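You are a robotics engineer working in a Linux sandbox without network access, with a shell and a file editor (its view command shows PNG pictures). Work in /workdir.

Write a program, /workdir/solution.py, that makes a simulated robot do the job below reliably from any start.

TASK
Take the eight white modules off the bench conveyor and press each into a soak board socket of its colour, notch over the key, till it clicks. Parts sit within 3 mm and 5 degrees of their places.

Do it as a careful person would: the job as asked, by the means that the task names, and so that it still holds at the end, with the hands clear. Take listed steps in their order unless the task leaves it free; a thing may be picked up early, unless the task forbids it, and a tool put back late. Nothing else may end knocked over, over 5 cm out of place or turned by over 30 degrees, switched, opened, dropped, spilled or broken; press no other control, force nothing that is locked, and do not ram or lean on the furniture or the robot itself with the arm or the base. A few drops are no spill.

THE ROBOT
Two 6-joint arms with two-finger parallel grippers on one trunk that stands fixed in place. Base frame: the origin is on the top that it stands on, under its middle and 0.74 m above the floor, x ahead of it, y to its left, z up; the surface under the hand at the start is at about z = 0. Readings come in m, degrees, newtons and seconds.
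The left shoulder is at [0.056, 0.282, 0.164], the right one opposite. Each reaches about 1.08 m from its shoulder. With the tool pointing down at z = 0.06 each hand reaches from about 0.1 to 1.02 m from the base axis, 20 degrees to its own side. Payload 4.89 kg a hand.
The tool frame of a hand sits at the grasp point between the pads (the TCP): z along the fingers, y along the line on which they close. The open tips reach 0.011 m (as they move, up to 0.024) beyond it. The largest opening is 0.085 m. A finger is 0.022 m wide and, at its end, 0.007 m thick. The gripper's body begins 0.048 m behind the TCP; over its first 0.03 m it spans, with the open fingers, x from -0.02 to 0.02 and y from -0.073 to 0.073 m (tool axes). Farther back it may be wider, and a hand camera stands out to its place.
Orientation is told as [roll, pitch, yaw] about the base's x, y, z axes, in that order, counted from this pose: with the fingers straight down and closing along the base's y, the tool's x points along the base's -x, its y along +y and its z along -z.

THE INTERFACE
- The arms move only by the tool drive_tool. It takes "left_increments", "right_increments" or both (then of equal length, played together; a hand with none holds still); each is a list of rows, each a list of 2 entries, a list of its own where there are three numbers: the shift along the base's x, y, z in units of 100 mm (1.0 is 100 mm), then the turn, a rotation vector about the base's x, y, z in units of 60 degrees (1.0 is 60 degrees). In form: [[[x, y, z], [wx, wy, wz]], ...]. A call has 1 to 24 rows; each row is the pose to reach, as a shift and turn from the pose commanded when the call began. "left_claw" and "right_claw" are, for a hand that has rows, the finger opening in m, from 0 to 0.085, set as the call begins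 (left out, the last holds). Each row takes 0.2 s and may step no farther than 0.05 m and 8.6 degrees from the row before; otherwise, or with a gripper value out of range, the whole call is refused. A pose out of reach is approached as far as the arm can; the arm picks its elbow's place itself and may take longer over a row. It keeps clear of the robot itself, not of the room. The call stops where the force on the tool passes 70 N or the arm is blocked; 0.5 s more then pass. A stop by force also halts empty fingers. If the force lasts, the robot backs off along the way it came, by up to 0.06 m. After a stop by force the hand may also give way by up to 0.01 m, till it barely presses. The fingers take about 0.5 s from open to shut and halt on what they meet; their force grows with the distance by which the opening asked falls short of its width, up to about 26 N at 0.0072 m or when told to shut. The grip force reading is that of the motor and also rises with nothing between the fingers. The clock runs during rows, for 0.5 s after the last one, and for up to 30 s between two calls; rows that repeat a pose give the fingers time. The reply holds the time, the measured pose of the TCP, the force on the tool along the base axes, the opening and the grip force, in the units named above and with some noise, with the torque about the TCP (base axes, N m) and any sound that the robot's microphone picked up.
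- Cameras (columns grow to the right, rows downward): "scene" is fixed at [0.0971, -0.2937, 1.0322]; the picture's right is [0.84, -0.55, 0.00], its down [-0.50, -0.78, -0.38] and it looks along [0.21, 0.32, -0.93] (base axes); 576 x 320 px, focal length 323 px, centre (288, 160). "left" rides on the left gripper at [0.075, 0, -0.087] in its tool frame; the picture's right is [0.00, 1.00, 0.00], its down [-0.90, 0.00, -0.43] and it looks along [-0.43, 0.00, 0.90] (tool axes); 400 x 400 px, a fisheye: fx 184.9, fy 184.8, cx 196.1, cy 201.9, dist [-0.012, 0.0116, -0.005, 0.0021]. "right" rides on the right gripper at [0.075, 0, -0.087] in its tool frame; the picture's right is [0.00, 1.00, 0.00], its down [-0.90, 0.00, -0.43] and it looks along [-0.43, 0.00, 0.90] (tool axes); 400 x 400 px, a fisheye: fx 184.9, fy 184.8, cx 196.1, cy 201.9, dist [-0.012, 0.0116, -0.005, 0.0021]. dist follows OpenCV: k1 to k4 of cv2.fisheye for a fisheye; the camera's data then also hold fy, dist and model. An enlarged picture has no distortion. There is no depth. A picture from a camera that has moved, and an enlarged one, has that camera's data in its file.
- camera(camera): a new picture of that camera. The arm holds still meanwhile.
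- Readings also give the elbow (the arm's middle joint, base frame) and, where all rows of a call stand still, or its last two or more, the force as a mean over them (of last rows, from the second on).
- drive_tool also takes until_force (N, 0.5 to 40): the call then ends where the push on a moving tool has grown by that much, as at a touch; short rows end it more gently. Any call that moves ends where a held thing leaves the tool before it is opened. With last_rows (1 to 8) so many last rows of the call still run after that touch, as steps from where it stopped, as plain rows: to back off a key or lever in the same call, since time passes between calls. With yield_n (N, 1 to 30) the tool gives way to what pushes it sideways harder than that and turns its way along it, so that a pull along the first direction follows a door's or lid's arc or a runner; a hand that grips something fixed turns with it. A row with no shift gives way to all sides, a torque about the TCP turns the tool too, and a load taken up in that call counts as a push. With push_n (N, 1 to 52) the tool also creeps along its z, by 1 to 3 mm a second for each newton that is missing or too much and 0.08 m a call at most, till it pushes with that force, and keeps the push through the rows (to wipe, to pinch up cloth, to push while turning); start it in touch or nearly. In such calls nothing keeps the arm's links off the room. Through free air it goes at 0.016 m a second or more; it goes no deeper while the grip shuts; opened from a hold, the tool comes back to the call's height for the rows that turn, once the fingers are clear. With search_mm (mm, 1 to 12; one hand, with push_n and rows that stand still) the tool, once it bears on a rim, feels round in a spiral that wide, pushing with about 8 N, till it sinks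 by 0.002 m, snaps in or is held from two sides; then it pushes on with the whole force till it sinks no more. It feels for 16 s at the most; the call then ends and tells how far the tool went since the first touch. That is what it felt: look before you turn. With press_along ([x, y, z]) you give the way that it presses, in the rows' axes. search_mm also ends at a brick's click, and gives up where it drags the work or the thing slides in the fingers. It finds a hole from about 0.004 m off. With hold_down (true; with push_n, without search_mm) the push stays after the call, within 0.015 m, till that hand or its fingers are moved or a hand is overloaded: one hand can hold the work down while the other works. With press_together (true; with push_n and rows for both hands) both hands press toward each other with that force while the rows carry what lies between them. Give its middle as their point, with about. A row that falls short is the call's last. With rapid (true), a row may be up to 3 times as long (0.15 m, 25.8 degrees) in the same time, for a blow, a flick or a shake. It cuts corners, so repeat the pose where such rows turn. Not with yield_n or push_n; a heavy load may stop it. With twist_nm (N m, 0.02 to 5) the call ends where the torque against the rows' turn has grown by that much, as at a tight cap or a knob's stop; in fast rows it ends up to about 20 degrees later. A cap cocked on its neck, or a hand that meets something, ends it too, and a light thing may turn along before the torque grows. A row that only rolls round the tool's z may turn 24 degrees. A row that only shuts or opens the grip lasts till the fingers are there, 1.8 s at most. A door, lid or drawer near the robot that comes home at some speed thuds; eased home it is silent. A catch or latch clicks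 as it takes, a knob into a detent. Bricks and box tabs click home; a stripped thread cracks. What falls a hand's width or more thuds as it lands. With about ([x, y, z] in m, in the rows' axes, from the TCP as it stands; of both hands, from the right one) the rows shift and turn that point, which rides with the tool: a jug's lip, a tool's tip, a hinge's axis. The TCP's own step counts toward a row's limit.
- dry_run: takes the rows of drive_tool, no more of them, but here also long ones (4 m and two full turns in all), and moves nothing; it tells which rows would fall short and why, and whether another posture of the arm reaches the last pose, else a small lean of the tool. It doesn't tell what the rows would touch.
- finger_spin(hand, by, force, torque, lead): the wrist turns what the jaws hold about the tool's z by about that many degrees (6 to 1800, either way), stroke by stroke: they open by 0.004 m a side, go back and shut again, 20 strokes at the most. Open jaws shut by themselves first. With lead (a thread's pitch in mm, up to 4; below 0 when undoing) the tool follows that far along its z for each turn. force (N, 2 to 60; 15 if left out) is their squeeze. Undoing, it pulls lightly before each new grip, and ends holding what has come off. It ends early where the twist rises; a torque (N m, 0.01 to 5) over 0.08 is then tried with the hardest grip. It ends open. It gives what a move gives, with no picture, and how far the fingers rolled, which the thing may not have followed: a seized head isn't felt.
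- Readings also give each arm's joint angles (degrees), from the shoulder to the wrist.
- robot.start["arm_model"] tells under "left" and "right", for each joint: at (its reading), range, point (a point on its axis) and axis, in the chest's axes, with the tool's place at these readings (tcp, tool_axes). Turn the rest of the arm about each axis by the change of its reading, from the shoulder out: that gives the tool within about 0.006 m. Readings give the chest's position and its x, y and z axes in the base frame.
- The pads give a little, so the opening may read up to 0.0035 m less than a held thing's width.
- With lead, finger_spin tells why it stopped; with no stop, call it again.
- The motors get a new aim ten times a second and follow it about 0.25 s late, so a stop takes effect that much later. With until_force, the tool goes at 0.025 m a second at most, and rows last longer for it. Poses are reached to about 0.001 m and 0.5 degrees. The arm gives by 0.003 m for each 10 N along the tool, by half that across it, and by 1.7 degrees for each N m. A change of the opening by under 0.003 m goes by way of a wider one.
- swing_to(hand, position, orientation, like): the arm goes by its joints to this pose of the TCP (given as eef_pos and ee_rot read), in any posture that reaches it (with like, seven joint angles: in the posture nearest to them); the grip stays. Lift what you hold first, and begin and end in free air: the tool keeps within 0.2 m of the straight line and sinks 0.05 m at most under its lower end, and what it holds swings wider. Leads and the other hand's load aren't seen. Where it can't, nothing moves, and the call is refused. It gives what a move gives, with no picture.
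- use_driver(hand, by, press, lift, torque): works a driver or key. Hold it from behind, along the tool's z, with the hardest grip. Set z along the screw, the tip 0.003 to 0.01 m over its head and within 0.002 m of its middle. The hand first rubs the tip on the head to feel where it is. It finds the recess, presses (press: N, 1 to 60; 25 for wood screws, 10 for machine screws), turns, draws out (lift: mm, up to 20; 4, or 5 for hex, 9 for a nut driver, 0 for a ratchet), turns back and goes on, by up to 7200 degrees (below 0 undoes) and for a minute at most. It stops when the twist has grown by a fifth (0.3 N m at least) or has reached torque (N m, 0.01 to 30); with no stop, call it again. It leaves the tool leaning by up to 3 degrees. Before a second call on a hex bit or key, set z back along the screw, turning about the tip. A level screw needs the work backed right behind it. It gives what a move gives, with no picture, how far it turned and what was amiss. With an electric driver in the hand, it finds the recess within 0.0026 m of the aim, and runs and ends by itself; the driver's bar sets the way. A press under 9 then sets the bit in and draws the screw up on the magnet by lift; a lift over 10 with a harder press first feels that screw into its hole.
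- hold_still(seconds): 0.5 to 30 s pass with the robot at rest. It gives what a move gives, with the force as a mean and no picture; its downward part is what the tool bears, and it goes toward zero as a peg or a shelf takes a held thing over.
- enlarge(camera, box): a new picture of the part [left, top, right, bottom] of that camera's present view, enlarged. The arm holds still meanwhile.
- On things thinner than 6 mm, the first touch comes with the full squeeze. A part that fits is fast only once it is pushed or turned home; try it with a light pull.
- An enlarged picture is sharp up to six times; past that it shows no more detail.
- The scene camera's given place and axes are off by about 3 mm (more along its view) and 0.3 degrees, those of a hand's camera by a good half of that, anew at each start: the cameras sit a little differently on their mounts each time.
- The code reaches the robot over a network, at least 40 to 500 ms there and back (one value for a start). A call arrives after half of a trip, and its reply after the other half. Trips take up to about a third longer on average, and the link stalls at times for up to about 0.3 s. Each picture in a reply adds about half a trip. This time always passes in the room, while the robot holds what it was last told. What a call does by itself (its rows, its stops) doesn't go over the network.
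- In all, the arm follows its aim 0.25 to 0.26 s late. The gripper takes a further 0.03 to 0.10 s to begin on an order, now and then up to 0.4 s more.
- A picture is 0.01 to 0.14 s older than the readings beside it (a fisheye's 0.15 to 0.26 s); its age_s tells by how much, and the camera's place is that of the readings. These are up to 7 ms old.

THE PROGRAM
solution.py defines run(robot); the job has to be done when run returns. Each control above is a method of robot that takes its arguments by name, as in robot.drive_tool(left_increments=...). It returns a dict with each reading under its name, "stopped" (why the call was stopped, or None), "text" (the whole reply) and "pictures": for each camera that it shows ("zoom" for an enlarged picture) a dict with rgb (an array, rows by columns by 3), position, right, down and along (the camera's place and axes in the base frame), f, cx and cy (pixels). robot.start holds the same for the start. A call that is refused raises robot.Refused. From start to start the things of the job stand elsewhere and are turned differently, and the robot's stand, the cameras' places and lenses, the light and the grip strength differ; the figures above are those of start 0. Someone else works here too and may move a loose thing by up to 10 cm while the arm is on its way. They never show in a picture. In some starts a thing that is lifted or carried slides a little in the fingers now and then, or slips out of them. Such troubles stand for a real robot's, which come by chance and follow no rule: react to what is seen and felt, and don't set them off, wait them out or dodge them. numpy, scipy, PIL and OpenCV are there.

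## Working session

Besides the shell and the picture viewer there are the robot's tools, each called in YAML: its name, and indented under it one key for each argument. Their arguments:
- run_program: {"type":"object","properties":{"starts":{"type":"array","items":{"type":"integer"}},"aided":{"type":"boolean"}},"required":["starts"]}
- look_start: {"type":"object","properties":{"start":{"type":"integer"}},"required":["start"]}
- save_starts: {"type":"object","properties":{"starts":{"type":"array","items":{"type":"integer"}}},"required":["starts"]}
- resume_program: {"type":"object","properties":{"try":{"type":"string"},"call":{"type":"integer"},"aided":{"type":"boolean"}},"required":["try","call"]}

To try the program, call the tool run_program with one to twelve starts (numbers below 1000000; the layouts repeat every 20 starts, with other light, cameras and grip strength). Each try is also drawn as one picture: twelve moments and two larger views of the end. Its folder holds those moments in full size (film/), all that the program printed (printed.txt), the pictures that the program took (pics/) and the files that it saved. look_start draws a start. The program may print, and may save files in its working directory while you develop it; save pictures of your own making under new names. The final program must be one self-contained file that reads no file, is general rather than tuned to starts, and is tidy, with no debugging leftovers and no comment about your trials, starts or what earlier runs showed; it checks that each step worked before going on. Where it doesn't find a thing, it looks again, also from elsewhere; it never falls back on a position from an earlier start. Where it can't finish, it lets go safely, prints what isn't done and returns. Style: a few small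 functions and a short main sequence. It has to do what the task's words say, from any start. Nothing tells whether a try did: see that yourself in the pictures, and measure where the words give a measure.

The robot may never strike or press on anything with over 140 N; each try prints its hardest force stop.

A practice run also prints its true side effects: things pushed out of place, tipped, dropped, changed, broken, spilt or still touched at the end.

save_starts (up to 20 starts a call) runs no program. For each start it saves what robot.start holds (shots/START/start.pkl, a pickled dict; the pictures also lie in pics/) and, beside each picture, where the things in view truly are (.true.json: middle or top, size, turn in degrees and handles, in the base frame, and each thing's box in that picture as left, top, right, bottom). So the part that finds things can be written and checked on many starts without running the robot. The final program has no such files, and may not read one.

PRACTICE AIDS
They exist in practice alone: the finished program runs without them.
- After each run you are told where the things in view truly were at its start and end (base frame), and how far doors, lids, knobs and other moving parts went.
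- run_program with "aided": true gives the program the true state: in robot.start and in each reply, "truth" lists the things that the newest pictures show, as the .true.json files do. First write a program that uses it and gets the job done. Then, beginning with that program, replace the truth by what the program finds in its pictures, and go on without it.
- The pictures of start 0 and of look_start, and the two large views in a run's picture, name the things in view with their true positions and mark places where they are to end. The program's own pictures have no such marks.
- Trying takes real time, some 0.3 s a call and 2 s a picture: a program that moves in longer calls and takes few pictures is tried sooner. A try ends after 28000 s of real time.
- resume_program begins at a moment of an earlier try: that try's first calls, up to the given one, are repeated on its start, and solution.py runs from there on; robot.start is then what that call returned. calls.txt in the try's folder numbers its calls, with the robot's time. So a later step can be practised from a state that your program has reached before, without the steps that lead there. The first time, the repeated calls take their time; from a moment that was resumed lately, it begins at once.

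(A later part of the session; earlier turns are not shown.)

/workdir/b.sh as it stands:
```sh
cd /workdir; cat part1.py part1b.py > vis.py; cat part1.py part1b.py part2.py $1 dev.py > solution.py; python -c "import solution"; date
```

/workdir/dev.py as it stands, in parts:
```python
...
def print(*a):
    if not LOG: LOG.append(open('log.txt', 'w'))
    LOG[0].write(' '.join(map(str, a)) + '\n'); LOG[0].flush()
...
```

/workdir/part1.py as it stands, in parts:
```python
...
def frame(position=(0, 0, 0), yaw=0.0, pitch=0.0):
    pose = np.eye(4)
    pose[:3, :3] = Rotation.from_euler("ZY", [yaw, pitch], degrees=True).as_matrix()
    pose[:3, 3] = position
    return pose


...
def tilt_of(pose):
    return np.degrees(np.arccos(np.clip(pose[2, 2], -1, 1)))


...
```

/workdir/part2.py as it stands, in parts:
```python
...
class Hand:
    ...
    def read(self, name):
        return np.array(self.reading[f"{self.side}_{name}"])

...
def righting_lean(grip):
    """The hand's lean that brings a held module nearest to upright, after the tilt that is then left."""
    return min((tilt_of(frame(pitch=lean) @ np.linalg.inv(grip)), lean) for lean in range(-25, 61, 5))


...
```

```bash
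cd /workdir && grep -E "leant|hardest press" runs/01[34]*/log.txt | cut -c1-420; echo; grep -E "set_down" runs/01[34]*/log.txt | grep until_force | cut -c1-260 | awk '{print}' | head -70; python - <<'E'
import pickle,glob
p=sorted(glob.glob('shots/*/start.pkl'))[0]
s=pickle.load(open(p,'rb'))
import pprint; pprint.pprint(s['arm_model'])
E
```

```text
runs/013_start18/log.txt:375 t=542.9 r do_job>set_down>move {'until_force': 3} p=[284.7 140.3  87.4] r=[1.2, 60.4, -89.3] F=[-0.5, 0.2, -0.5] w=0.0341 the right forearm leant on something, up to 72 N hardest press of base, trunk or arm so far: 69 N stops so far: 1 stopped in row 4 (right hand): the arm was blocked (forearm on something outside); the commanded pose is now the measured one
runs/013_start18/log.txt:376 t=544.2 r take_turn>do_job>let_go {'right_claw': np.float64(0.04500000000000001)} p=[284.7 140.3  87.4] r=[1.2, 60.4, -89.3] F=[0.6, -0.7, -0.2] w=0.0451 hardest press of base, trunk or arm so far: 69 N stops so far: 1
runs/013_start18/log.txt:377 t=545.3 r do_job>let_go>move  p=[285.2 109.9 105.1] r=[1.2, 60.5, -89.4] F=[-0.2, -0.2, 0.0] w=0.0451 hardest press of base, trunk or arm so far: 69 N stops so far: 1
runs/013_start18/log.txt:378 t=546.4 r travel>rise>move  p=[284.6 110.8 159.6] r=[1.2, 60.4, -89.4] F=[0.9, -1.0, 0.4] w=0.0451 hardest press of base, trunk or arm so far: 69 N stops so far: 1
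runs/013_start18/log.txt:380 t=551.6 r survey>travel>move {'right_claw': 0.085} p=[324.5 145.8 163.5] r=[0.1, 16.2, -23.8] F=[0.8, -0.3, -0.2] w=0.0851 hardest press of base, trunk or arm so far: 69 N stops so far: 1
runs/013_start18/log.txt:381 t=554.0 r survey>travel>move {'right_claw': 0.085} p=[339.7 159.8 165.5] r=[0.4, -0.2, -0.3] F=[-1.1, -0.1, 0.2] w=0.0851 hardest press of base, trunk or arm so far: 69 N stops so far: 1
runs/013_start18/log.txt:386 t=559.2 r pick>travel>move {'right_claw': np.float64(0.045)} p=[284.8 159.6 135.6] err=[ 0.63 12.78 40.84] r=[0.7, -0.8, 89.3] F=[0.5, 0.2, -0.4] w=0.0454 hardest press of base, trunk or arm so far: 69 N stops so far: 1
runs/013_start18/log.txt:387 t=560.5 r do_job>pick>move {'until_force': 6} p=[285.6 158.4 122.4] err=[ 1.43 11.58 27.64] r=[0.8, -1.5, 89.2] F=[-0.1, 0.6, -0.5] w=0.0454 hardest press of base, trunk or arm so far: 69 N stops so far: 1
runs/013_start18/log.txt:389 t=562.0 r do_job>pick>move {'until_force': 6} p=[284.8 160.4 108.5] err=[ 0.62 -0.43 24.26] r=[0.0, -0.1, 89.8] F=[0.0, -0.1, 0.2] w=0.0454 hardest press of base, trunk or arm so far: 69 N stops so far: 1
runs/013_start18/log.txt:390 t=563.7 r do_job>pick>move {'until_force': 6} p=[284.1 162.6  84.6] err=[-0.08  1.77  0.36] r=[0.0, -0.1, 89.3] F=[0.2, -0.6, -0.4] w=0.0454 hardest press of base, trunk or arm so far: 69 N stops so far: 1
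runs/013_start18/log.txt:391 t=564.6 r do_job>pick>settle  p=[284.  160.2  84.7] err=[-0.18 -0.63  0.46] r=[0.0, -0.1, 89.3] F=[0.1, -0.1, 0.3] w=0.0454 hardest press of base, trunk or arm so far: 69 N stops so far: 1
runs/013_start18/log.txt:392 t=565.9 r take_turn>do_job>pick {'right_claw': 0} p=[283.9 160.2  84.8] err=[-0.28 -0.63  0.56] r=[0.1, -0.1, 89.3] F=[1.0, -0.6, 0.9] w=0.0341 hardest press of base, trunk or arm so far: 69 N stops so far: 1
runs/013_start18/log.txt:393 t=567.0 r travel>rise>move  p=[283.5 159.3 138.2] r=[0.1, -0.1, 89.3] F=[-0.9, 0.0, -1.1] w=0.0341 hardest press of base, trunk or arm so far: 69 N stops so far: 1
runs/013_start18/log.txt:395 t=572.3 r insert>travel>move  p=[306.4 -41.7 135.6] r=[-0.1, 0.1, -23.3] F=[-0.8, -0.6, -1.0] w=0.0341 hardest press of base, trunk or arm so far: 69 N stops so far: 1
runs/013_start18/log.txt:396 t=575.5 r insert>travel>move  p=[ 319.5 -163.1  136. ] r=[-0.1, 0.0, -90.1] F=[-0.1, -0.1, -1.5] w=0.0341 hardest press of base, trunk or arm so far: 69 N stops so far: 1
runs/013_start18/log.txt:398 t=579.0 r insert>press>move {'until_force': 8} p=[ 322.2 -163.6   76.2] err=[ 1.46 -0.82 13.65] r=[0.2, 0.4, -90.5] F=[0.4, -0.1, -0.6] w=0.0341 hardest press of base, trunk or arm so far: 69 N stops so far: 1
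runs/013_start18/log.txt:399 t=579.9 r insert>press>settle  p=[ 320.7 -162.4   75.3] err=[-0.04  0.38 12.75] r=[0.2, 0.4, -90.5] F=[-0.2, -0.9, -0.2] w=0.0341 hardest press of base, trunk or arm so far: 69 N stops so far: 1
runs/013_start18/log.txt:400 t=584.1 r insert>insert>press {'push_n': 20, 'search_mm': 3, 'press_along': [0, 0, -1]} p=[ 321.  -162.8   62.9] err=[ 0.26 -0.02  0.35] r=[0.1, -0.1, -90.5] F=[-0.3, 0.3, 0.4] w=0.0341 the right tool went since the first touch: [0.0, 0.0003, -0.0061] heard: snap hardest press of base, trunk or arm so far: 69 N stops so far: 1 stopped in row 4 (right hand): it sank and bears again, or is 
runs/013_start18/log.txt:401 t=585.4 r insert>insert>let_go {'right_claw': np.float64(0.04523031907473818)} p=[ 321.  -162.8   62.8] r=[0.1, -0.1, -90.5] F=[0.1, -0.4, -0.6] w=0.0458 hardest press of base, trunk or arm so far: 69 N stops so far: 1
runs/013_start18/log.txt:402 t=586.5 r insert>let_go>move  p=[ 319.2 -163.2   98. ] r=[0.2, -0.1, -90.5] F=[1.1, -0.2, 1.2] w=0.0458 hardest press of base, trunk or arm so far: 69 N stops so far: 1
runs/013_start18/log.txt:405 t=587.9 r travel>rise>move  p=[ 319.5 -162.7  122.9] r=[0.2, -0.1, -90.5] F=[0.4, -0.6, 0.2] w=0.0458 hardest press of base, trunk or arm so far: 69 N stops so far: 1
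runs/013_start18/log.txt:407 t=593.2 r pick>travel>move {'right_claw': np.float64(0.063)} p=[335.6  67.3 122.7] r=[-22.0, 0.9, -2.0] F=[-0.1, -0.2, -0.6] w=0.0628 hardest press of base, trunk or arm so far: 69 N stops so far: 1
runs/013_start18/log.txt:409 t=594.6 r do_job>pick>move {'until_force': 6} p=[332.4  62.  114.5] err=[ 0.08  7.29 23.71] r=[-18.7, -0.6, -1.3] F=[0.1, 0.4, 0.8] w=0.0628 hardest press of base, trunk or arm so far: 69 N stops so far: 1
runs/013_start18/log.txt:410 t=596.3 r do_job>pick>move {'until_force': 6} p=[331.5  53.4  90.1] err=[-0.82 -1.31 -0.69] r=[-18.7, -0.6, -1.3] F=[0.5, -0.6, 0.7] w=0.0628 hardest press of base, trunk or arm so far: 69 N stops so far: 1
runs/013_start18/log.txt:411 t=597.2 r do_job>pick>settle  p=[332.8  55.   89.9] err=[ 0.48  0.29 -0.89] r=[-18.4, -0.2, -1.3] F=[-0.2, 0.0, 0.3] w=0.0628 hardest press of base, trunk or arm so far: 69 N stops so far: 1
runs/013_start18/log.txt:412 t=599.0 r take_turn>do_job>pick {'right_claw': 0} p=[332.8  55.1  89.9] err=[ 0.48  0.39 -0.89] r=[-18.4, -0.2, -1.3] F=[-0.8, 0.9, 0.3] w=0.052 hardest press of base, trunk or arm so far: 69 N stops so far: 1
runs/013_start18/log.txt:414 t=600.3 r travel>rise>move  p=[332.4  56.1 122.5] r=[-18.4, -0.2, -1.3] F=[-0.5, -0.8, 0.0] w=0.052 hardest press of base, trunk or arm so far: 69 N stops so far: 1
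runs/013_start18/log.txt:416 t=602.2 r set_down>travel>move  p=[285.5 158.8 123.2] r=[0.0, -0.5, 0.3] F=[0.3, -0.2, -0.1] w=0.052 hardest press of base, trunk or arm so far: 69 N stops so far: 1
runs/013_start18/log.txt:417 t=604.8 r do_job>set_down>move {'until_force': 3} p=[285.7 160.3  84. ] r=[0.1, -0.1, 0.0] F=[-0.4, 0.1, 0.8] w=0.052 hardest press of base, trunk or arm so far: 69 N stops so far: 1 stopped in row 2 (right hand): the force on the tool changed by as much as was asked; the commanded pose now lies on the row's line, as far along as the tool got
runs/013_start18/log.txt:418 t=606.1 r take_turn>do_job>let_go {'right_claw': np.float64(0.063)} p=[285.6 160.3  83.3] r=[0.1, -0.1, 0.0] F=[0.1, -0.1, -0.2] w=0.0629 hardest press of base, trunk or arm so far: 69 N stops so far: 1
runs/013_start18/log.txt:419 t=607.2 r do_job>let_go>move  p=[284.4 160.2 117.9] r=[0.1, -0.2, 0.0] F=[0.0, -1.2, 0.0] w=0.0629 hardest press of base, trunk or arm so far: 69 N stops so far: 1
runs/013_start18/log.txt:420 t=608.2 r travel>rise>move  p=[284.4 160.9 160.7] r=[0.1, -0.2, 0.0] F=[0.2, 0.1, 0.6] w=0.0629 hardest press of base, trunk or arm so far: 69 N stops so far: 1
runs/013_start18/log.txt:422 t=609.5 r survey>travel>move {'right_claw': 0.085} p=[339.8 159.9 164.3] r=[0.0, 0.7, 0.0] F=[0.4, 0.0, -0.1] w=0.0851 hardest press of base, trunk or arm so far: 69 N stops so far: 1
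runs/013_start18/log.txt:427 t=614.9 r pick>travel>move {'right_claw': np.float64(0.045)} p=[285.  162.2 121.9] err=[-47.32 107.49  31.11] r=[-0.8, -2.8, -90.4] F=[-0.2, 0.5, -0.8] w=0.0452 hardest press of base, trunk or arm so far: 69 N stops so far: 1
runs/013_start18/log.txt:429 t=616.5 r do_job>pick>move {'until_force': 6} p=[286.  160.8 110.1] err=[ 0.5   0.59 25.36] r=[-0.3, -0.4, -89.4] F=[0.6, -0.6, 0.1] w=0.0452 hardest press of base, trunk or arm so far: 69 N stops so far: 1
runs/013_start18/log.txt:430 t=618.2 r do_job>pick>move {'until_force': 6} p=[284.1 158.7  85.1] err=[-1.4  -1.51  0.36] r=[-0.3, -0.4, -90.0] F=[-0.6, 0.2, -0.2] w=0.0452 hardest press of base, trunk or arm so far: 69 N stops so far: 1
runs/013_start18/log.txt:431 t=619.0 r do_job>pick>settle  p=[286.7 160.5  84.9] err=[1.2  0.29 0.16] r=[-0.3, -0.4, -90.0] F=[-0.3, 0.1, 1.2] w=0.0452 hardest press of base, trunk or arm so far: 69 N stops so far: 1
runs/013_start18/log.txt:432 t=620.3 r take_turn>do_job>pick {'right_claw': 0} p=[286.6 160.4  84.8] err=[1.1  0.19 0.06] r=[-0.3, -0.4, -90.0] F=[-0.1, 0.9, 0.7] w=0.0341 hardest press of base, trunk or arm so far: 69 N stops so far: 1
runs/013_start18/log.txt:433 t=621.4 r travel>rise>move  p=[287.2 159.6 120.9] r=[-0.3, -0.4, -90.0] F=[0.2, -0.3, -0.4] w=0.0341 hardest press of base, trunk or arm so far: 69 N stops so far: 1
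runs/013_start18/log.txt:435 t=624.1 r insert>travel>move  p=[320.3 -87.8 123.2] r=[0.2, 0.2, -90.0] F=[0.5, 0.1, 0.2] w=0.0341 hardest press of base, trunk or arm so far: 69 N stops so far: 1
runs/013_start18/log.txt:437 t=627.0 r insert>press>move {'until_force': 8} p=[320.2 -88.7  76.1] err=[-0.23 -0.08 13.27] r=[0.5, -0.2, -89.9] F=[0.1, 0.0, 0.0] w=0.0341 hardest press of base, trunk or arm so far: 69 N stops so far: 1
runs/013_start18/log.txt:438 t=630.8 r insert>insert>press {'push_n': 20, 'search_mm': 3, 'press_along': [0, 0, -1]} p=[321.  -89.   62.8] err=[ 0.57 -0.38 -0.03] r=[0.1, -0.3, -90.0] F=[-1.0, 0.0, 0.8] w=0.0341 the right tool went since the first touch: [0.0004, 0.0, -0.0064] heard: snap hardest press of base, trunk or arm so far: 69 N stops so far: 1 stopped in row 4 (right hand): it sank and bears again, or is hel
runs/013_start18/log.txt:439 t=631.9 r insert>insert>let_go {'right_claw': np.float64(0.04525939888585316)} p=[321.  -89.   62.7] r=[0.0, -0.3, -90.0] F=[0.3, 0.0, 0.3] w=0.0456 hardest press of base, trunk or arm so far: 69 N stops so far: 1
runs/013_start18/log.txt:440 t=633.0 r insert>let_go>move  p=[320.7 -89.4  96.8] r=[0.1, -0.3, -90.0] F=[0.0, 0.6, -0.2] w=0.0456 hardest press of base, trunk or arm so far: 69 N stops so far: 1
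runs/013_start18/log.txt:442 t=634.2 r travel>rise>move  p=[321.9 -90.  122.4] r=[0.1, -0.3, -90.0] F=[0.1, 0.6, -0.8] w=0.0456 hardest press of base, trunk or arm so far: 69 N stops so far: 1
runs/013_start18/log.txt:444 t=638.7 r travel>move  p=[319.4   1.7 160.4] r=[-0.2, 0.0, -0.2] F=[0.1, 0.2, -0.1] w=0.0456 hardest press of base, trunk or arm so far: 69 N stops so far: 1
runs/013_start18/log.txt:445 t=642.8 r park>move  p=[ 479.1 -190.2  559.7] r=[0.1, -0.1, 0.3] F=[-0.2, 0.0, 0.0] w=0.0456 hardest press of base, trunk or arm so far: 69 N stops so far: 1
runs/014_start13/log.txt:590 t=784.8 r do_job>set_down>move {'until_force': 3} p=[284.3 141.   85.1] r=[0.3, 60.2, -89.4] F=[-0.1, -0.4, 0.0] w=0.0527 the right forearm leant on something, up to 100 N hardest press of base, trunk or arm so far: 97 N stops so far: 1 stopped in row 4 (right hand): the arm was blocked (forearm on something outside); the commanded pose is now the measured one
runs/014_start13/log.txt:591 t=786.0 r take_turn>do_job>let_go {'right_claw': np.float64(0.063)} p=[284.3 141.   85.1] r=[0.3, 60.2, -89.4] F=[-0.2, 0.0, 0.4] w=0.0629 hardest press of base, trunk or arm so far: 97 N stops so far: 1
runs/014_start13/log.txt:592 t=786.9 r do_job>let_go>move  p=[284.  107.3 104.1] r=[0.4, 60.3, -89.3] F=[0.4, -0.4, 0.6] w=0.0629 hardest press of base, trunk or arm so far: 97 N stops so far: 1
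runs/014_start13/log.txt:593 t=787.9 r travel>rise>move  p=[284.4 107.6 159.7] r=[0.3, 60.2, -89.4] F=[0.6, -0.2, 0.4] w=0.0629 hardest press of base, trunk or arm so far: 97 N stops so far: 1
runs/014_start13/log.txt:595 t=792.9 r survey>travel>move {'right_claw': 0.085} p=[325.7 148.7 164. ] r=[-0.1, 14.8, -21.4] F=[-0.3, 0.0, 0.0] w=0.085 hardest press of base, trunk or arm so far: 97 N stops so far: 1
runs/014_start13/log.txt:596 t=795.1 r survey>travel>move {'right_claw': 0.085} p=[338.1 161.2 164.8] r=[0.3, -0.3, 0.4] F=[-0.3, 0.4, -0.3] w=0.085 hardest press of base, trunk or arm so far: 97 N stops so far: 1
runs/014_start13/log.txt:601 t=796.7 r pick>travel>move {'right_claw': np.float64(0.045)} p=[280.5 158.3 122.1] err=[  5.93 116.08  28.45] r=[-1.2, -2.3, 3.7] F=[0.3, -0.1, 0.5] w=0.0452 hardest press of base, trunk or arm so far: 97 N stops so far: 1
runs/014_start13/log.txt:603 t=798.0 r do_job>pick>move {'until_force': 6} p=[283.9 159.2 107.3] err=[ 0.25 -0.01 25.01] r=[-0.1, -0.3, 4.1] F=[0.7, -0.2, 0.1] w=0.0452 hardest press of base, trunk or arm so far: 97 N stops so far: 1
runs/014_start13/log.txt:604 t=799.6 r do_job>pick>move {'until_force': 6} p=[283.5 159.3  82.5] err=[-0.15  0.09  0.21] r=[0.2, 0.2, 4.1] F=[0.3, 0.6, 0.3] w=0.0452 hardest press of base, trunk or arm so far: 97 N stops so far: 1
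runs/014_start13/log.txt:605 t=801.2 r take_turn>do_job>pick {'right_claw': 0} p=[283.5 159.4  82.6] err=[-0.15  0.19  0.31] r=[0.2, 0.1, 4.1] F=[0.5, -1.1, 0.7] w=0.0338 hardest press of base, trunk or arm so far: 97 N stops so far: 1
runs/014_start13/log.txt:606 t=802.2 r travel>rise>move  p=[284.3 159.1 121.2] r=[0.2, 0.2, 4.1] F=[-0.6, 0.7, 0.5] w=0.0338 hardest press of base, trunk or arm so far: 97 N stops so far: 1
runs/014_start13/log.txt:608 t=806.6 r insert>travel>move  p=[ 248.6 -161.8  123.2] r=[0.0, -0.3, -89.6] F=[0.5, 0.0, -1.0] w=0.0338 hardest press of base, trunk or arm so far: 97 N stops so far: 1
runs/014_start13/log.txt:610 t=809.4 r insert>press>move {'until_force': 8} p=[ 249.1 -163.3   72.9] err=[ 0.34 -0.13 12.54] r=[0.2, 0.5, -90.0] F=[0.5, 0.6, -0.1] w=0.0338 hardest press of base, trunk or arm so far: 97 N stops so far: 1
runs/014_start13/log.txt:611 t=813.1 r insert>insert>press {'push_n': 20, 'search_mm': 3, 'press_along': [0, 0, -1]} p=[ 248.9 -163.1   60.3] err=[ 0.14  0.07 -0.06] r=[0.2, 0.1, -90.0] F=[-0.1, 0.9, 0.4] w=0.0338 the right tool went since the first touch: [0.0, 0.0002, -0.0061] heard: snap hardest press of base, trunk or arm so far: 97 N stops so far: 1 stopped in row 4 (right hand): it sank and bears again, or is h
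runs/014_start13/log.txt:612 t=814.3 r insert>insert>let_go {'right_claw': np.float64(0.04524532369335389)} p=[ 248.9 -163.1   60.3] r=[0.2, 0.1, -90.0] F=[-0.6, -0.3, -0.8] w=0.045 hardest press of base, trunk or arm so far: 97 N stops so far: 1
runs/014_start13/log.txt:613 t=815.2 r insert>let_go>move  p=[ 248.6 -163.5   97.7] r=[0.2, 0.1, -90.0] F=[0.0, -0.4, 0.0] w=0.045 hardest press of base, trunk or arm so far: 97 N stops so far: 1
runs/014_start13/log.txt:615 t=816.1 r travel>rise>move  p=[ 248.9 -163.3  123.8] r=[0.3, 0.2, -90.0] F=[-0.1, 0.3, 0.5] w=0.045 hardest press of base, trunk or arm so far: 97 N stops so far: 1
< truncated lines 65-174 >
... -0.5] w=0.0629 hardest press of base, trunk or arm so far: 74 N stops so far: 1
runs/014_start7/log.txt:546 t=810.7 r do_job>let_go>move  p=[300.3 160.7 117.9] r=[-0.2, 14.7, -0.1] F=[1.1, -0.6, 0.3] w=0.0629 hardest press of base, trunk or arm so far: 74 N stops so far: 1
runs/014_start7/log.txt:547 t=812.0 r travel>rise>move  p=[300.8 160.6 161. ] r=[-0.2, 14.7, -0.1] F=[0.6, -0.5, -0.9] w=0.0629 hardest press of base, trunk or arm so far: 74 N stops so far: 1
runs/014_start7/log.txt:549 t=813.8 r survey>travel>move {'right_claw': 0.085} p=[341.3 160.  166.6] r=[0.1, 0.3, -0.1] F=[0.0, -0.4, 0.1] w=0.0847 hardest press of base, trunk or arm so far: 74 N stops so far: 1
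runs/014_start7/log.txt:554 t=820.3 r pick>travel>move {'right_claw': np.float64(0.04500000000000001)} p=[287.5 163.9 121.7] err=[  36.5  -294.83   38.4 ] r=[1.9, 2.4, 90.0] F=[0.4, 0.0, 0.1] w=0.0445 hardest press of base, trunk or arm so far: 74 N stops so far: 1
runs/014_start7/log.txt:556 t=822.2 r do_job>pick>move {'until_force': 6} p=[285.8 161.2 108.6] err=[-0.15 -0.45 24.32] r=[-0.1, -0.1, 89.9] F=[-0.1, 0.2, 0.8] w=0.0445 hardest press of base, trunk or arm so far: 74 N stops so far: 1
runs/014_start7/log.txt:557 t=824.0 r do_job>pick>move {'until_force': 6} p=[285.6 161.   83.1] err=[-0.35 -0.65 -1.18] r=[-0.1, -0.1, 89.9] F=[0.2, 0.2, -1.8] w=0.0445 hardest press of base, trunk or arm so far: 74 N stops so far: 1
runs/014_start7/log.txt:558 t=825.9 r take_turn>do_job>pick {'right_claw': 0} p=[285.6 161.   83.4] err=[-0.35 -0.65 -0.88] r=[0.0, 0.3, 89.5] F=[-0.5, -0.3, 0.3] w=0.0341 hardest press of base, trunk or arm so far: 74 N stops so far: 1
runs/014_start7/log.txt:559 t=827.2 r travel>rise>move  p=[286.7 161.7 122.4] r=[0.0, 0.3, 89.5] F=[-0.5, 0.3, -0.1] w=0.0341 hardest press of base, trunk or arm so far: 74 N stops so far: 1
runs/014_start7/log.txt:561 t=830.8 r insert>travel>move  p=[ 320.5 -161.2  122.8] r=[0.2, -0.1, 90.0] F=[0.6, -0.4, -0.6] w=0.0341 hardest press of base, trunk or arm so far: 74 N stops so far: 1
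runs/014_start7/log.txt:563 t=834.1 r insert>press>move {'until_force': 8} p=[ 321.3 -164.7   77.2] err=[ 0.12 -1.61 13.53] r=[-0.1, 0.6, 90.0] F=[0.0, -0.7, -0.5] w=0.0341 hardest press of base, trunk or arm so far: 74 N stops so far: 1
runs/014_start7/log.txt:564 t=835.2 r insert>press>settle  p=[ 321.8 -162.6   76.1] err=[ 0.62  0.49 12.43] r=[-0.1, 0.6, 90.0] F=[0.0, 0.5, -0.2] w=0.0341 hardest press of base, trunk or arm so far: 74 N stops so far: 1
runs/014_start7/log.txt:565 t=836.3 r insert>press>settle  p=[ 321.8 -162.7   76.2] err=[ 0.62  0.39 12.53] r=[-0.1, 0.6, 90.0] F=[-1.0, -0.2, -0.8] w=0.0341 hardest press of base, trunk or arm so far: 74 N stops so far: 1
runs/014_start7/log.txt:566 t=837.3 r insert>press>settle  p=[ 321.5 -163.7   75.6] err=[ 0.32 -0.61 11.93] r=[-0.1, 0.6, 90.0] F=[-0.1, -0.2, -0.4] w=0.0341 hardest press of base, trunk or arm so far: 74 N stops so far: 1
runs/014_start7/log.txt:567 t=838.4 r insert>press>settle  p=[ 320.9 -162.5   75.3] err=[-0.28  0.59 11.63] r=[-0.1, 0.6, 90.0] F=[-0.2, 0.3, -0.3] w=0.0341 hardest press of base, trunk or arm so far: 74 N stops so far: 1
runs/014_start7/log.txt:568 t=842.3 r insert>insert>press {'push_n': 20, 'search_mm': 3, 'press_along': [0, 0, -1]} p=[ 321.2 -162.4   63.7] err=[0.02 0.69 0.03] r=[0.2, 0.6, 90.0] F=[-1.3, 0.8, 0.8] w=0.0341 the right tool went since the first touch: [0.0002, 0.0, -0.0062] heard: snap hardest press of base, trunk or arm so far: 74 N stops so far: 1 stopped in row 4 (right hand): it sank and bears again, or is held f
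runs/014_start7/log.txt:569 t=843.7 r insert>insert>let_go {'right_claw': np.float64(0.045026432177566675)} p=[ 321.2 -162.4   63.6] r=[0.2, 0.6, 90.0] F=[-0.4, -0.3, 0.4] w=0.0447 hardest press of base, trunk or arm so far: 74 N stops so far: 1
runs/014_start7/log.txt:570 t=845.0 r insert>let_go>move  p=[ 321.2 -161.2  101.3] r=[0.2, 0.6, 90.0] F=[0.7, 0.4, 0.2] w=0.0447 hardest press of base, trunk or arm so far: 74 N stops so far: 1
runs/014_start7/log.txt:572 t=846.6 r travel>rise>move  p=[ 320.9 -161.9  121.8] r=[0.2, 0.6, 90.0] F=[0.0, 0.2, -1.2] w=0.0447 hardest press of base, trunk or arm so far: 74 N stops so far: 1
runs/014_start7/log.txt:574 t=851.5 r at_work>travel>move  p=[320.2  -0.2 160.5] r=[0.2, -0.1, 0.0] F=[0.1, 0.2, -0.8] w=0.0447 hardest press of base, trunk or arm so far: 74 N stops so far: 1
runs/014_start7/log.txt:575 t=855.7 r __exit__>at_work>move  p=[ 480.2 -189.7  559.8] r=[0.1, 0.2, 0.1] F=[0.1, -0.5, 0.0] w=0.0447 hardest press of base, trunk or arm so far: 74 N stops so far: 1

runs/013_start15/log.txt:597 t=859.0 r do_job>set_down>move {'until_force': 3} p=[275.9  59.3  94.9] r=[0.1, -25.1, -0.2] F=[-1.4, 1.0, 0.6] w=0.0261 stopped in row 3 (right hand): the force on the tool changed by as much as was asked; the commanded pose now l
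runs/013_start15/log.txt:749 t=1081.1 r do_job>set_down>move {'until_force': 3} p=[286.6  38.5  72.2] r=[0.1, 60.1, -90.2] F=[0.0, -0.1, 1.2] w=0.0519 stopped in row 4 (right hand): the force on the tool changed by as much as was asked; the commanded pose now 
runs/013_start15/log.txt:923 t=1339.8 r do_job>set_down>move {'until_force': 3} p=[286.8  40.3  79.9] r=[0.4, 60.0, -90.0] F=[1.0, 1.0, 1.2] w=0.0519 stopped in row 3 (right hand): the force on the tool changed by as much as was asked; the commanded pose now l
runs/013_start15/log.txt:1076 t=1568.5 r do_job>set_down>move {'until_force': 3} p=[285.3  40.   72. ] r=[0.1, 60.1, -90.1] F=[-0.6, -0.2, 0.7] w=0.0521 stopped in row 4 (right hand): the force on the tool changed by as much as was asked; the commanded pose no
runs/013_start16/log.txt:427 t=669.1 r do_job>set_down>move {'until_force': 3} p=[285.   40.2  76.4] r=[0.1, 60.1, -90.0] F=[0.1, 0.1, 2.4] w=0.052 stopped in row 3 (right hand): the force on the tool changed by as much as was asked; the commanded pose now lie
runs/013_start16/log.txt:489 t=768.1 r do_job>set_down>move {'until_force': 3} p=[284.8  40.4  74.2] r=[0.3, 60.0, -89.8] F=[0.1, 1.0, 1.4] w=0.0522 stopped in row 4 (right hand): the force on the tool changed by as much as was asked; the commanded pose now li
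runs/013_start17/log.txt:1263 t=1642.7 l do_job>set_down>move {'until_force': 3} p=[286.1  70.8  76.2] r=[-0.5, 60.4, -90.5] F=[-0.3, 0.2, -0.1] w=0.0
runs/013_start17/log.txt:1846 t=2393.9 r do_job>set_down>move {'until_force': 3} p=[283.7  40.2  72.6] r=[0.5, 60.1, -89.7] F=[0.3, 0.9, 0.4] w=0.0338 stopped in row 4 (right hand): the force on the tool changed by as much as was asked; the commanded pose now 
runs/013_start17/log.txt:2065 t=2678.1 r do_job>set_down>move {'until_force': 3} p=[277.3  59.1  84.1] r=[-0.1, -14.9, 0.2] F=[-1.0, -0.1, 1.1] w=0.0518 stopped in row 2 (right hand): the force on the tool changed by as much as was asked; the commanded pose no
runs/013_start17/log.txt:2307 t=2994.1 r do_job>set_down>move {'until_force': 3} p=[282.2  59.3  85.9] r=[0.0, -0.1, 0.3] F=[-0.5, -0.1, 0.4] w=0.0521 stopped in row 2 (right hand): the force on the tool changed by as much as was asked; the commanded pose now 
runs/013_start17/log.txt:2454 t=3196.4 l do_job>set_down>move {'until_force': 3} p=[285.8  41.2  89.1] r=[0.1, 59.8, -90.1] F=[0.4, -1.5, 1.8] w=0.0339 stopped in row 3 (left hand): the force on the tool changed by as much as was asked; the commanded pose now 
runs/013_start17/log.txt:2517 t=3285.1 l do_job>set_down>move {'until_force': 3} p=[285.9  40.3  72.9] r=[0.3, 60.1, -89.8] F=[0.0, 0.5, 0.7] w=0.0343 stopped in row 4 (left hand): the force on the tool changed by as much as was asked; the commanded pose now l
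runs/013_start18/log.txt:317 t=458.2 r do_job>set_down>move {'until_force': 3} p=[285.4 181.1  86.7] r=[0.3, 60.1, 90.1] F=[0.3, 0.8, 1.5] w=0.0338 stopped in row 4 (right hand): the force on the tool changed by as much as was asked; the commanded pose now lie
runs/013_start18/log.txt:375 t=542.9 r do_job>set_down>move {'until_force': 3} p=[284.7 140.3  87.4] r=[1.2, 60.4, -89.3] F=[-0.5, 0.2, -0.5] w=0.0341 the right forearm leant on something, up to 72 N hardest press of base, trunk or arm so far: 69 N stops so fa
runs/013_start18/log.txt:417 t=604.8 r do_job>set_down>move {'until_force': 3} p=[285.7 160.3  84. ] r=[0.1, -0.1, 0.0] F=[-0.4, 0.1, 0.8] w=0.052 hardest press of base, trunk or arm so far: 69 N stops so far: 1 stopped in row 2 (right hand): the force on the 
runs/013_start19/log.txt:411 t=556.1 r do_job>set_down>move {'until_force': 3} p=[282.1  38.9  71.4] r=[0.0, 60.0, -89.6] F=[0.2, 1.0, 0.8] w=0.052 stopped in row 4 (right hand): the force on the tool changed by as much as was asked; the commanded pose now lie
runs/014_start10/log.txt:571 t=753.7 r do_job>set_down>move {'until_force': 3} p=[281.8 191.1  87.6] r=[-0.1, 60.1, -89.7] F=[0.8, 0.8, 0.4] w=0.034 stopped in row 3 (right hand): the force on the tool changed by as much as was asked; the commanded pose now li
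runs/014_start13/log.txt:423 t=552.6 r do_job>set_down>move {'until_force': 3} p=[282.6 170.9  83.6] r=[0.2, 59.8, -89.8] F=[-0.1, 0.9, 2.1] w=0.0338 stopped in row 4 (right hand): the force on the tool changed by as much as was asked; the commanded pose now l
runs/014_start13/log.txt:506 t=661.4 r do_job>set_down>move {'until_force': 3} p=[283.9 161.4  81.9] r=[0.0, 0.0, -44.8] F=[-0.4, -0.2, 0.7] w=0.052 stopped in row 3 (right hand): the force on the tool changed by as much as was asked; the commanded pose now li
runs/014_start13/log.txt:590 t=784.8 r do_job>set_down>move {'until_force': 3} p=[284.3 141.   85.1] r=[0.3, 60.2, -89.4] F=[-0.1, -0.4, 0.0] w=0.0527 the right forearm leant on something, up to 100 N hardest press of base, trunk or arm so far: 97 N stops so f
runs/014_start17/log.txt:393 t=489.4 r do_job>set_down>move {'until_force': 3} p=[282.7  59.6  84.4] r=[0.1, 0.1, 0.3] F=[-0.8, 0.1, 0.8] w=0.052 stopped in row 2 (right hand): the force on the tool changed by as much as was asked; the commanded pose now lies 
runs/014_start17/log.txt:475 t=598.3 r do_job>set_down>move {'until_force': 3} p=[273.7  61.1  82.4] r=[0.2, -25.1, 0.1] F=[-0.5, -0.3, 0.3] w=0.0521 stopped in row 3 (right hand): the force on the tool changed by as much as was asked; the commanded pose now l
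runs/014_start17/log.txt:514 t=646.9 r do_job>set_down>move {'until_force': 3} p=[283.1  59.9  84.4] r=[0.0, 0.0, 0.5] F=[-1.8, -1.5, 0.8] w=0.052 stopped in row 2 (right hand): the force on the tool changed by as much as was asked; the commanded pose now lies
runs/014_start17/log.txt:569 t=707.9 r do_job>set_down>move {'until_force': 3} p=[283.7  60.7  86.4] r=[0.2, 0.0, 0.4] F=[0.3, -0.1, 0.4] w=0.0341 stopped in row 2 (right hand): the force on the tool changed by as much as was asked; the commanded pose now lies
runs/014_start4/log.txt:379 t=469.8 r do_job>set_down>move {'until_force': 3} p=[282.3 168.2  76.3] r=[-0.2, 59.7, -90.2] F=[-0.5, -0.3, 0.0] w=0.052 stopped in row 4 (right hand): the force on the tool changed by as much as was asked; the commanded pose now l
runs/014_start4/log.txt:430 t=520.8 r do_job>set_down>move {'until_force': 3} p=[275.9 159.4  84.2] r=[-0.1, -15.0, 0.4] F=[-1.7, -0.3, 2.1] w=0.0518 stopped in row 2 (right hand): the force on the tool changed by as much as was asked; the commanded pose now l
runs/014_start4/log.txt:483 t=578.7 r do_job>set_down>move {'until_force': 3} p=[294.8 159.8  82.7] r=[0.0, 29.7, 0.5] F=[0.6, 0.3, 1.8] w=0.0523 stopped in row 3 (right hand): the force on the tool changed by as much as was asked; the commanded pose now lies 
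runs/014_start7/log.txt:327 t=513.5 r do_job>set_down>move {'until_force': 3} p=[285.7 144.   72.9] r=[0.4, 59.9, -89.8] F=[0.0, 1.1, 0.6] w=0.0525 the right forearm leant on something, up to 32 N hardest press of base, trunk or arm so far: 31 N stopped in row
runs/014_start7/log.txt:404 t=616.3 r do_job>set_down>move {'until_force': 3} p=[285.5 160.6  83.5] r=[-0.1, -0.1, -0.3] F=[-0.1, 0.0, 0.4] w=0.0522 hardest press of base, trunk or arm so far: 31 N stopped in row 2 (right hand): the force on the tool changed b
runs/014_start7/log.txt:487 t=728.6 r do_job>set_down>move {'until_force': 3} p=[286.6 140.9  86.8] r=[1.1, 60.3, -89.2] F=[0.0, 0.8, -0.6] w=0.0339 the right forearm leant on something, up to 75 N hardest press of base, trunk or arm so far: 74 N stops so far:
runs/014_start7/log.txt:544 t=808.0 r do_job>set_down>move {'until_force': 3} p=[291.2 160.7  83.6] r=[-0.2, 14.7, -0.1] F=[-0.3, -0.6, 1.2] w=0.0519 hardest press of base, trunk or arm so far: 74 N stops so far: 1 stopped in row 2 (right hand): the force on t
{'left': {'at': [1.61, 9.5, 0.0, 93.91, 103.43, 89.98, 1.62],
          'axis': [[0.0, 0.0, -1.0],
                   [0.0281, 0.9996, 0.0],
                   [0.0, 0.0, 0.0],
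                   [0.0281, 0.9996, 0.0],
                   [-0.0281, -0.9996, 0.0],
                   [0.9996, -0.0281, 0.0003],
                   [-0.0003, 0.0003, 1.0]],
          'point': [[0.06, 0.42, 0.0],
                    [0.0561, 0.2821, 0.0],
                    [0.0561, 0.2821, 0.0],
                    [0.1299, 0.411, 0.4192],
                    [0.5111, 0.4003, 0.3282],
                    [0.5075, 0.2734, 0.3282],
                    [0.6075, 0.2705, 0.2283]],
          'range': [[-170.0, 170.0],
                    [-95.0, 112.0],
                    [0.0, 0.0],
                    [2.0, 164.0],
                    [-66.0, 273.0],
                    [-170.0, 170.0],
                    [-175.0, 175.0]],
          'slides': [False, False, False, False, False, False, False],
          'tcp': [0.6076, 0.2705, 0.0862],
          'tool_axes': [[-1.0, -0.0002, -0.0003],
                        [-0.0002, 1.0, -0.0003],
                        [0.0003, -0.0003, -1.0]]},
 'right': {'at': [9.26, -0.47, 0.0, 90.63, 90.16, 90.0, 9.26],
           'axis': [[0.0, 0.0, 1.0],
                    [-0.1609, 0.987, 0.0],
                    [0.0, 0.0, 0.0],
                    [-0.1609, 0.987, 0.0],
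                    [0.1609, -0.987, 0.0],
                    [-0.987, -0.1609, 0.0],
                    [0.0, 0.0001, -1.0]],
           'point': [[0.06, -0.42, 0.0],
                     [0.0378, -0.2838, 0.0],
                     [0.0378, -0.2838, 0.0],
                     [0.0555, -0.4136, 0.425],
                     [0.4423, -0.3506, 0.4239],
                     [0.4219, -0.2252, 0.4239],
                     [0.5206, -0.2091, 0.3239]],
           'range': [[-170.0, 170.0],
                     [-95.0, 112.0],
                     [0.0, 0.0],
                     [2.0, 164.0],
                     [-66.0, 273.0],
                     [-170.0, 170.0],
                     [-175.0, 175.0]],
           'slides': [False, False, False, False, False, False, False],
           'tcp': [0.5206, -0.2091, 0.1819],
           'tool_axes': [[-1.0, 0.0, 0.0],
                         [0.0, 1.0, 0.0001],
                         [0.0, 0.0001, -1.0]]}}
```

```bash
cd /workdir && python - <<'E'
import json,glob
f=sorted(glob.glob('shots/0/pics/*scene*.true.json'))
print(f)
d=json.load(open(f[0]))
for t in (d if isinstance(d,list) else d.get('things',d)): print(str(t)[:230])
E
ls runs | tail -8; ls runs/014_start7 | grep -v pkl | head -20
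```

```text
['shots/0/pics/000_scene.true.json']
{'name': 'plug-in module', 'centre': [0.33, 0.1, 0.062], 'size': [0.052, 0.034, 0.026], 'yaw': 1.0, 'tilt': 2, 'foot_top_z': [0.048, 0.076], 'box': [273, 135, 292, 153]}
{'name': 'plug-in module', 'centre': [0.263, 0.266, 0.061], 'size': [0.052, 0.034, 0.026], 'yaw': -20.0, 'tilt': 0, 'foot_top_z': [0.048, 0.074], 'box': [231, 109, 248, 124]}
{'name': 'plug-in module', 'centre': [0.27, 0.035, 0.061], 'size': [0.052, 0.034, 0.026], 'yaw': -166.0, 'tilt': 0, 'foot_top_z': [0.048, 0.074], 'box': [268, 159, 287, 178]}
{'name': 'plug-in module', 'centre': [0.312, 0.353, 0.061], 'size': [0.052, 0.034, 0.026], 'yaw': 38.0, 'tilt': 0, 'foot_top_z': [0.048, 0.074], 'box': [232, 83, 247, 101]}
{'name': 'plug-in module', 'centre': [0.345, 0.037, 0.063], 'size': [0.052, 0.034, 0.026], 'yaw': -33.0, 'tilt': 3, 'foot_top_z': [0.048, 0.077], 'box': [288, 150, 304, 162]}
{'name': 'plug-in module', 'centre': [0.241, 0.371, 0.061], 'size': [0.052, 0.034, 0.026], 'yaw': -104.0, 'tilt': 0, 'foot_top_z': [0.048, 0.074], 'box': [213, 89, 227, 107]}
{'name': 'plug-in module', 'centre': [0.283, 0.201, 0.061], 'size': [0.052, 0.034, 0.026], 'yaw': -15.0, 'tilt': 0, 'foot_top_z': [0.048, 0.074], 'box': [246, 120, 263, 136]}
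{'name': 'plug-in module', 'centre': [0.252, 0.112, 0.061], 'size': [0.052, 0.034, 0.026], 'yaw': -93.0, 'tilt': 0, 'foot_top_z': [0.048, 0.074], 'box': [252, 143, 268, 163]}
{'name': 'leaflet', 'centre': [0.558, -0.008, 0.133], 'size': [0.42, 0.193, 0.265], 'yaw': -70.0, 'tilt': 0, 'foot_top_z': [0.0, 0.265], 'box': [290, 53, 418, 198]}
013_start19
013_start2
014_start10
014_start13
014_start17
014_start4
014_start7
014_start9
calls.txt
film
film.png
log.txt
pics
printed.txt
solution.py
```

```bash
cd /workdir && python - <<'E'
s=open('part2.py').read()
old='''    """The hand's lean that brings a held module nearest to upright, after the tilt that is then left."""
    return min((tilt_of(frame(pitch=lean) @ np.linalg.inv(grip)), lean) for lean in range(-25, 61, 5))'''
new='''    """How near to upright the hand can hold a module, and its lean for that; more lean would lay the forearm down."""
    return min((tilt_of(frame(pitch=lean) @ np.linalg.inv(grip)), lean) for lean in range(-25, 46, 5))'''
assert old in s
s=s.replace(old,new)
open('part2.py','w').write(s)
E
bash b.sh
cat > sm.sh <<'E'
#!/bin/bash
# sm.sh runprefix : one-line summary for each run
for d in runs/$1*; do
  f=$d/log.txt
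  echo "$d snaps=$(grep -c 'heard:.*snap' $f) presses=$(grep -c search_mm $f) drop=$(grep -c ^DROP $f) mishap=$(grep -c ^MISHAP $f) laid=$(grep -c ^LAID $f) lost=$(grep -c 'left the tool' $f) thud=$(grep -c thud $f) examine=$(grep -c ^examine $f) reach=$(grep -c 'out of reach' $f) UF=$(grep -c 'changed by as much' $f) blocked=$(grep -ci 'blocked' $f) leant=$(grep -c 'leant' $f) refused=$(grep -c REFUSED $f) | $(tail -1 $f | cut -c1-80)"
done
E
```

```text
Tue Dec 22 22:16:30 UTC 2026
```

run_program:
  starts: [7,13,18,15,4,16]
  aided: true

```text
start 7: the program ran to its end; ended at 1663 s after 1023 calls; force stops 0; side effects: none; picture: runs/015_start7/film.png
truly, at the start (base frame, m): plug-in module middle [0.311, 0.176, 0.061], turned 179.0 degrees; plug-in module middle [0.248, 0.464, 0.061], turned -159.0 degrees; plug-in module middle [0.251, 0.067, 0.061], turned 127.0 degrees; plug-in module middle [0.314, 0.323, 0.061], turned -61.0 degrees; plug-in module middle [0.32, 0.109, 0.061], turned -95.0 degrees; plug-in module middle [0.217, 0.387, 0.063], turned -29.0 degrees; plug-in module middle [0.293, 0.229, 0.061], turned -175.0 degrees; plug-in module middle [0.243, 0.165, 0.061], turned -96.0 degrees; leaflet middle [0.523, -0.141, 0.133], turned -73.0 degrees
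truly, at the end (base frame, m): plug-in module middle [0.321, -0.089, 0.039], turned -90.0 degrees; plug-in module middle [0.321, -0.163, 0.039], turned -90.0 degrees; plug-in module middle [0.249, -0.089, 0.039], turned -90.0 degrees; plug-in module middle [0.321, -0.311, 0.039], turned -90.0 degrees; plug-in module middle [0.321, -0.237, 0.039], turned -90.0 degrees; plug-in module middle [0.249, -0.163, 0.039], turned -90.0 degrees; plug-in module middle [0.249, -0.237, 0.039], turned -90.0 degrees; plug-in module middle [0.249, -0.311, 0.039], turned -90.0 degrees

start 13: the program ran to its end; ended at 1898 s after 1445 calls; force stops 0; side effects: none; picture: runs/015_start13/film.png
truly, at the start (base frame, m): plug-in module middle [0.337, 0.173, 0.062], turned -8.0 degrees; plug-in module middle [0.257, 0.266, 0.061], turned 106.0 degrees; plug-in module middle [0.253, 0.085, 0.061], turned -101.0 degrees; plug-in module middle [0.355, 0.387, 0.063], turned 64.0 degrees; plug-in module middle [0.334, 0.061, 0.062], turned 38.0 degrees; plug-in module middle [0.278, 0.378, 0.061], turned -144.0 degrees; plug-in module middle [0.33, 0.282, 0.062], turned -47.0 degrees; plug-in module middle [0.25, 0.18, 0.061], turned -105.0 degrees; leaflet middle [0.525, -0.072, 0.133], turned -91.0 degrees
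truly, at the end (base frame, m): plug-in module middle [0.249, -0.237, 0.039], turned -90.0 degrees; plug-in module middle [0.321, -0.163, 0.039], turned -90.0 degrees; plug-in module middle [0.321, -0.237, 0.039], turned -90.0 degrees; plug-in module middle [0.321, -0.311, 0.039], turned -90.0 degrees; plug-in module middle [0.249, -0.089, 0.039], turned -90.0 degrees; plug-in module middle [0.249, -0.163, 0.039], turned -90.0 degrees; plug-in module middle [0.321, -0.089, 0.039], turned -90.0 degrees; plug-in module middle [0.262, -0.012, 0.032], turned 56.0 degrees

start 18: the program ran to its end; ended at 1342 s after 916 calls; force stops 0; side effects: none; picture: runs/015_start18/film.png
truly, at the start (base frame, m): plug-in module middle [0.311, 0.172, 0.061], turned -85.0 degrees; plug-in module middle [0.232, 0.273, 0.062], turned 180.0 degrees; plug-in module middle [0.235, 0.108, 0.062], turned 125.0 degrees; plug-in module middle [0.297, 0.355, 0.061], turned 111.0 degrees; plug-in module middle [0.315, 0.076, 0.061], turned 78.0 degrees; plug-in module middle [0.229, 0.395, 0.062], turned 116.0 degrees; plug-in module middle [0.329, 0.266, 0.061], turned -78.0 degrees; plug-in module middle [0.247, 0.209, 0.061], turned -174.0 degrees; leaflet middle [0.505, -0.168, 0.133], turned -90.0 degrees
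truly, at the end (base frame, m): plug-in module middle [0.249, -0.237, 0.039], turned -90.0 degrees; plug-in module middle [0.321, -0.163, 0.039], turned -90.0 degrees; plug-in module middle [0.249, -0.089, 0.039], turned -90.0 degrees; plug-in module middle [0.321, -0.311, 0.039], turned -90.0 degrees; plug-in module middle [0.321, -0.237, 0.039], turned -90.0 degrees; plug-in module middle [0.249, -0.163, 0.039], turned -90.0 degrees; plug-in module middle [0.321, -0.089, 0.039], turned -90.0 degrees; plug-in module middle [0.249, -0.311, 0.039], turned -90.0 degrees

start 15: the program ran to its end; ended at 1046 s after 886 calls; force stops 0; side effects: none; picture: runs/015_start15/film.png
truly, at the start (base frame, m): plug-in module middle [0.264, 0.321, 0.061], turned 70.0 degrees; plug-in module middle [0.293, 0.082, 0.061], turned -161.0 degrees; plug-in module middle [0.251, -0.014, 0.061], turned -112.0 degrees; plug-in module middle [0.293, 0.228, 0.061], turned 120.0 degrees; plug-in module middle [0.331, 0.003, 0.061], turned -96.0 degrees; plug-in module middle [0.272, 0.158, 0.061], turned -165.0 degrees; plug-in module middle [0.358, 0.145, 0.063], turned 165.0 degrees; plug-in module middle [0.334, 0.32, 0.062], turned -114.0 degrees; leaflet middle [0.556, -0.122, 0.133], turned -82.0 degrees
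truly, at the end (base frame, m): plug-in module middle [0.321, -0.189, 0.039], turned -90.0 degrees; plug-in module middle [0.174, -0.346, 0.013], turned 110.0 degrees; plug-in module middle [0.249, -0.189, 0.039], turned -90.0 degrees; plug-in module middle [0.249, -0.263, 0.039], turned -90.0 degrees; plug-in module middle [0.321, -0.337, 0.039], turned -90.0 degrees; plug-in module middle [0.321, -0.411, 0.039], turned -90.0 degrees; plug-in module middle [0.249, -0.337, 0.039], turned -90.0 degrees; plug-in module middle [0.249, -0.411, 0.039], turned -90.0 degrees
solution.py:862: UserWarning: Gimbal lock detected. Setting third angle to zero since it is not possible to uniquely determine all angles.
  take_turn(hand, progress, easy_only=turn == 0)

start 4: the program ran to its end; ended at 1012 s after 762 calls; force stops 0; side effects: none; picture: runs/015_start4/film.png
truly, at the start (base frame, m): plug-in module middle [0.324, 0.27, 0.061], turned 118.0 degrees; plug-in module middle [0.247, 0.237, 0.061], turned 84.0 degrees; plug-in module middle [0.249, 0.072, 0.061], turned -106.0 degrees; plug-in module middle [0.237, 0.328, 0.062], turned -36.0 degrees; plug-in module middle [0.319, 0.063, 0.061], turned -139.0 degrees; plug-in module middle [0.294, 0.423, 0.061], turned 12.0 degrees; plug-in module middle [0.345, 0.145, 0.063], turned -176.0 degrees; plug-in module middle [0.244, 0.153, 0.061], turned -92.0 degrees; leaflet middle [0.523, -0.09, 0.133], turned -94.0 degrees
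truly, at the end (base frame, m): plug-in module middle [0.321, -0.089, 0.039], turned -90.0 degrees; plug-in module middle [0.321, -0.163, 0.039], turned -90.0 degrees; plug-in module middle [0.249, -0.089, 0.039], turned -90.0 degrees; plug-in module middle [0.249, -0.163, 0.039], turned -90.0 degrees; plug-in module middle [0.321, -0.237, 0.039], turned -90.0 degrees; plug-in module middle [0.321, -0.311, 0.039], turned -90.0 degrees; plug-in module middle [0.249, -0.237, 0.039], turned -90.0 degrees; plug-in module middle [0.249, -0.311, 0.039], turned -90.0 degrees

start 16: the program ran to its end; ended at 979 s after 607 calls; force stops 0; side effects: none; picture: runs/015_start16/film.png
truly, at the start (base frame, m): plug-in module middle [0.232, 0.335, 0.062], turned 45.0 degrees; plug-in module middle [0.23, 0.119, 0.062], turned -38.0 degrees; plug-in module middle [0.284, -0.012, 0.061], turned -152.0 degrees; plug-in module middle [0.288, 0.218, 0.061], turned 88.0 degrees; plug-in module middle [0.313, 0.09, 0.061], turned -19.0 degrees; plug-in module middle [0.226, 0.255, 0.062], turned -88.0 degrees; plug-in module middle [0.353, 0.172, 0.063], turned -139.0 degrees; plug-in module middle [0.3, 0.299, 0.061], turned 96.0 degrees; leaflet middle [0.571, -0.105, 0.133], turned -88.0 degrees
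truly, at the end (base frame, m): plug-in module middle [0.321, -0.189, 0.039], turned -90.0 degrees; plug-in module middle [0.321, -0.263, 0.039], turned -90.0 degrees; plug-in module middle [0.321, -0.337, 0.039], turned -90.0 degrees; plug-in module middle [0.249, -0.263, 0.039], turned -90.0 degrees; plug-in module middle [0.249, -0.189, 0.039], turned -90.0 degrees; plug-in module middle [0.321, -0.411, 0.039], turned -90.0 degrees; plug-in module middle [0.249, -0.337, 0.039], turned -90.0 degrees; plug-in module middle [0.249, -0.411, 0.039], turned -90.0 degrees
```

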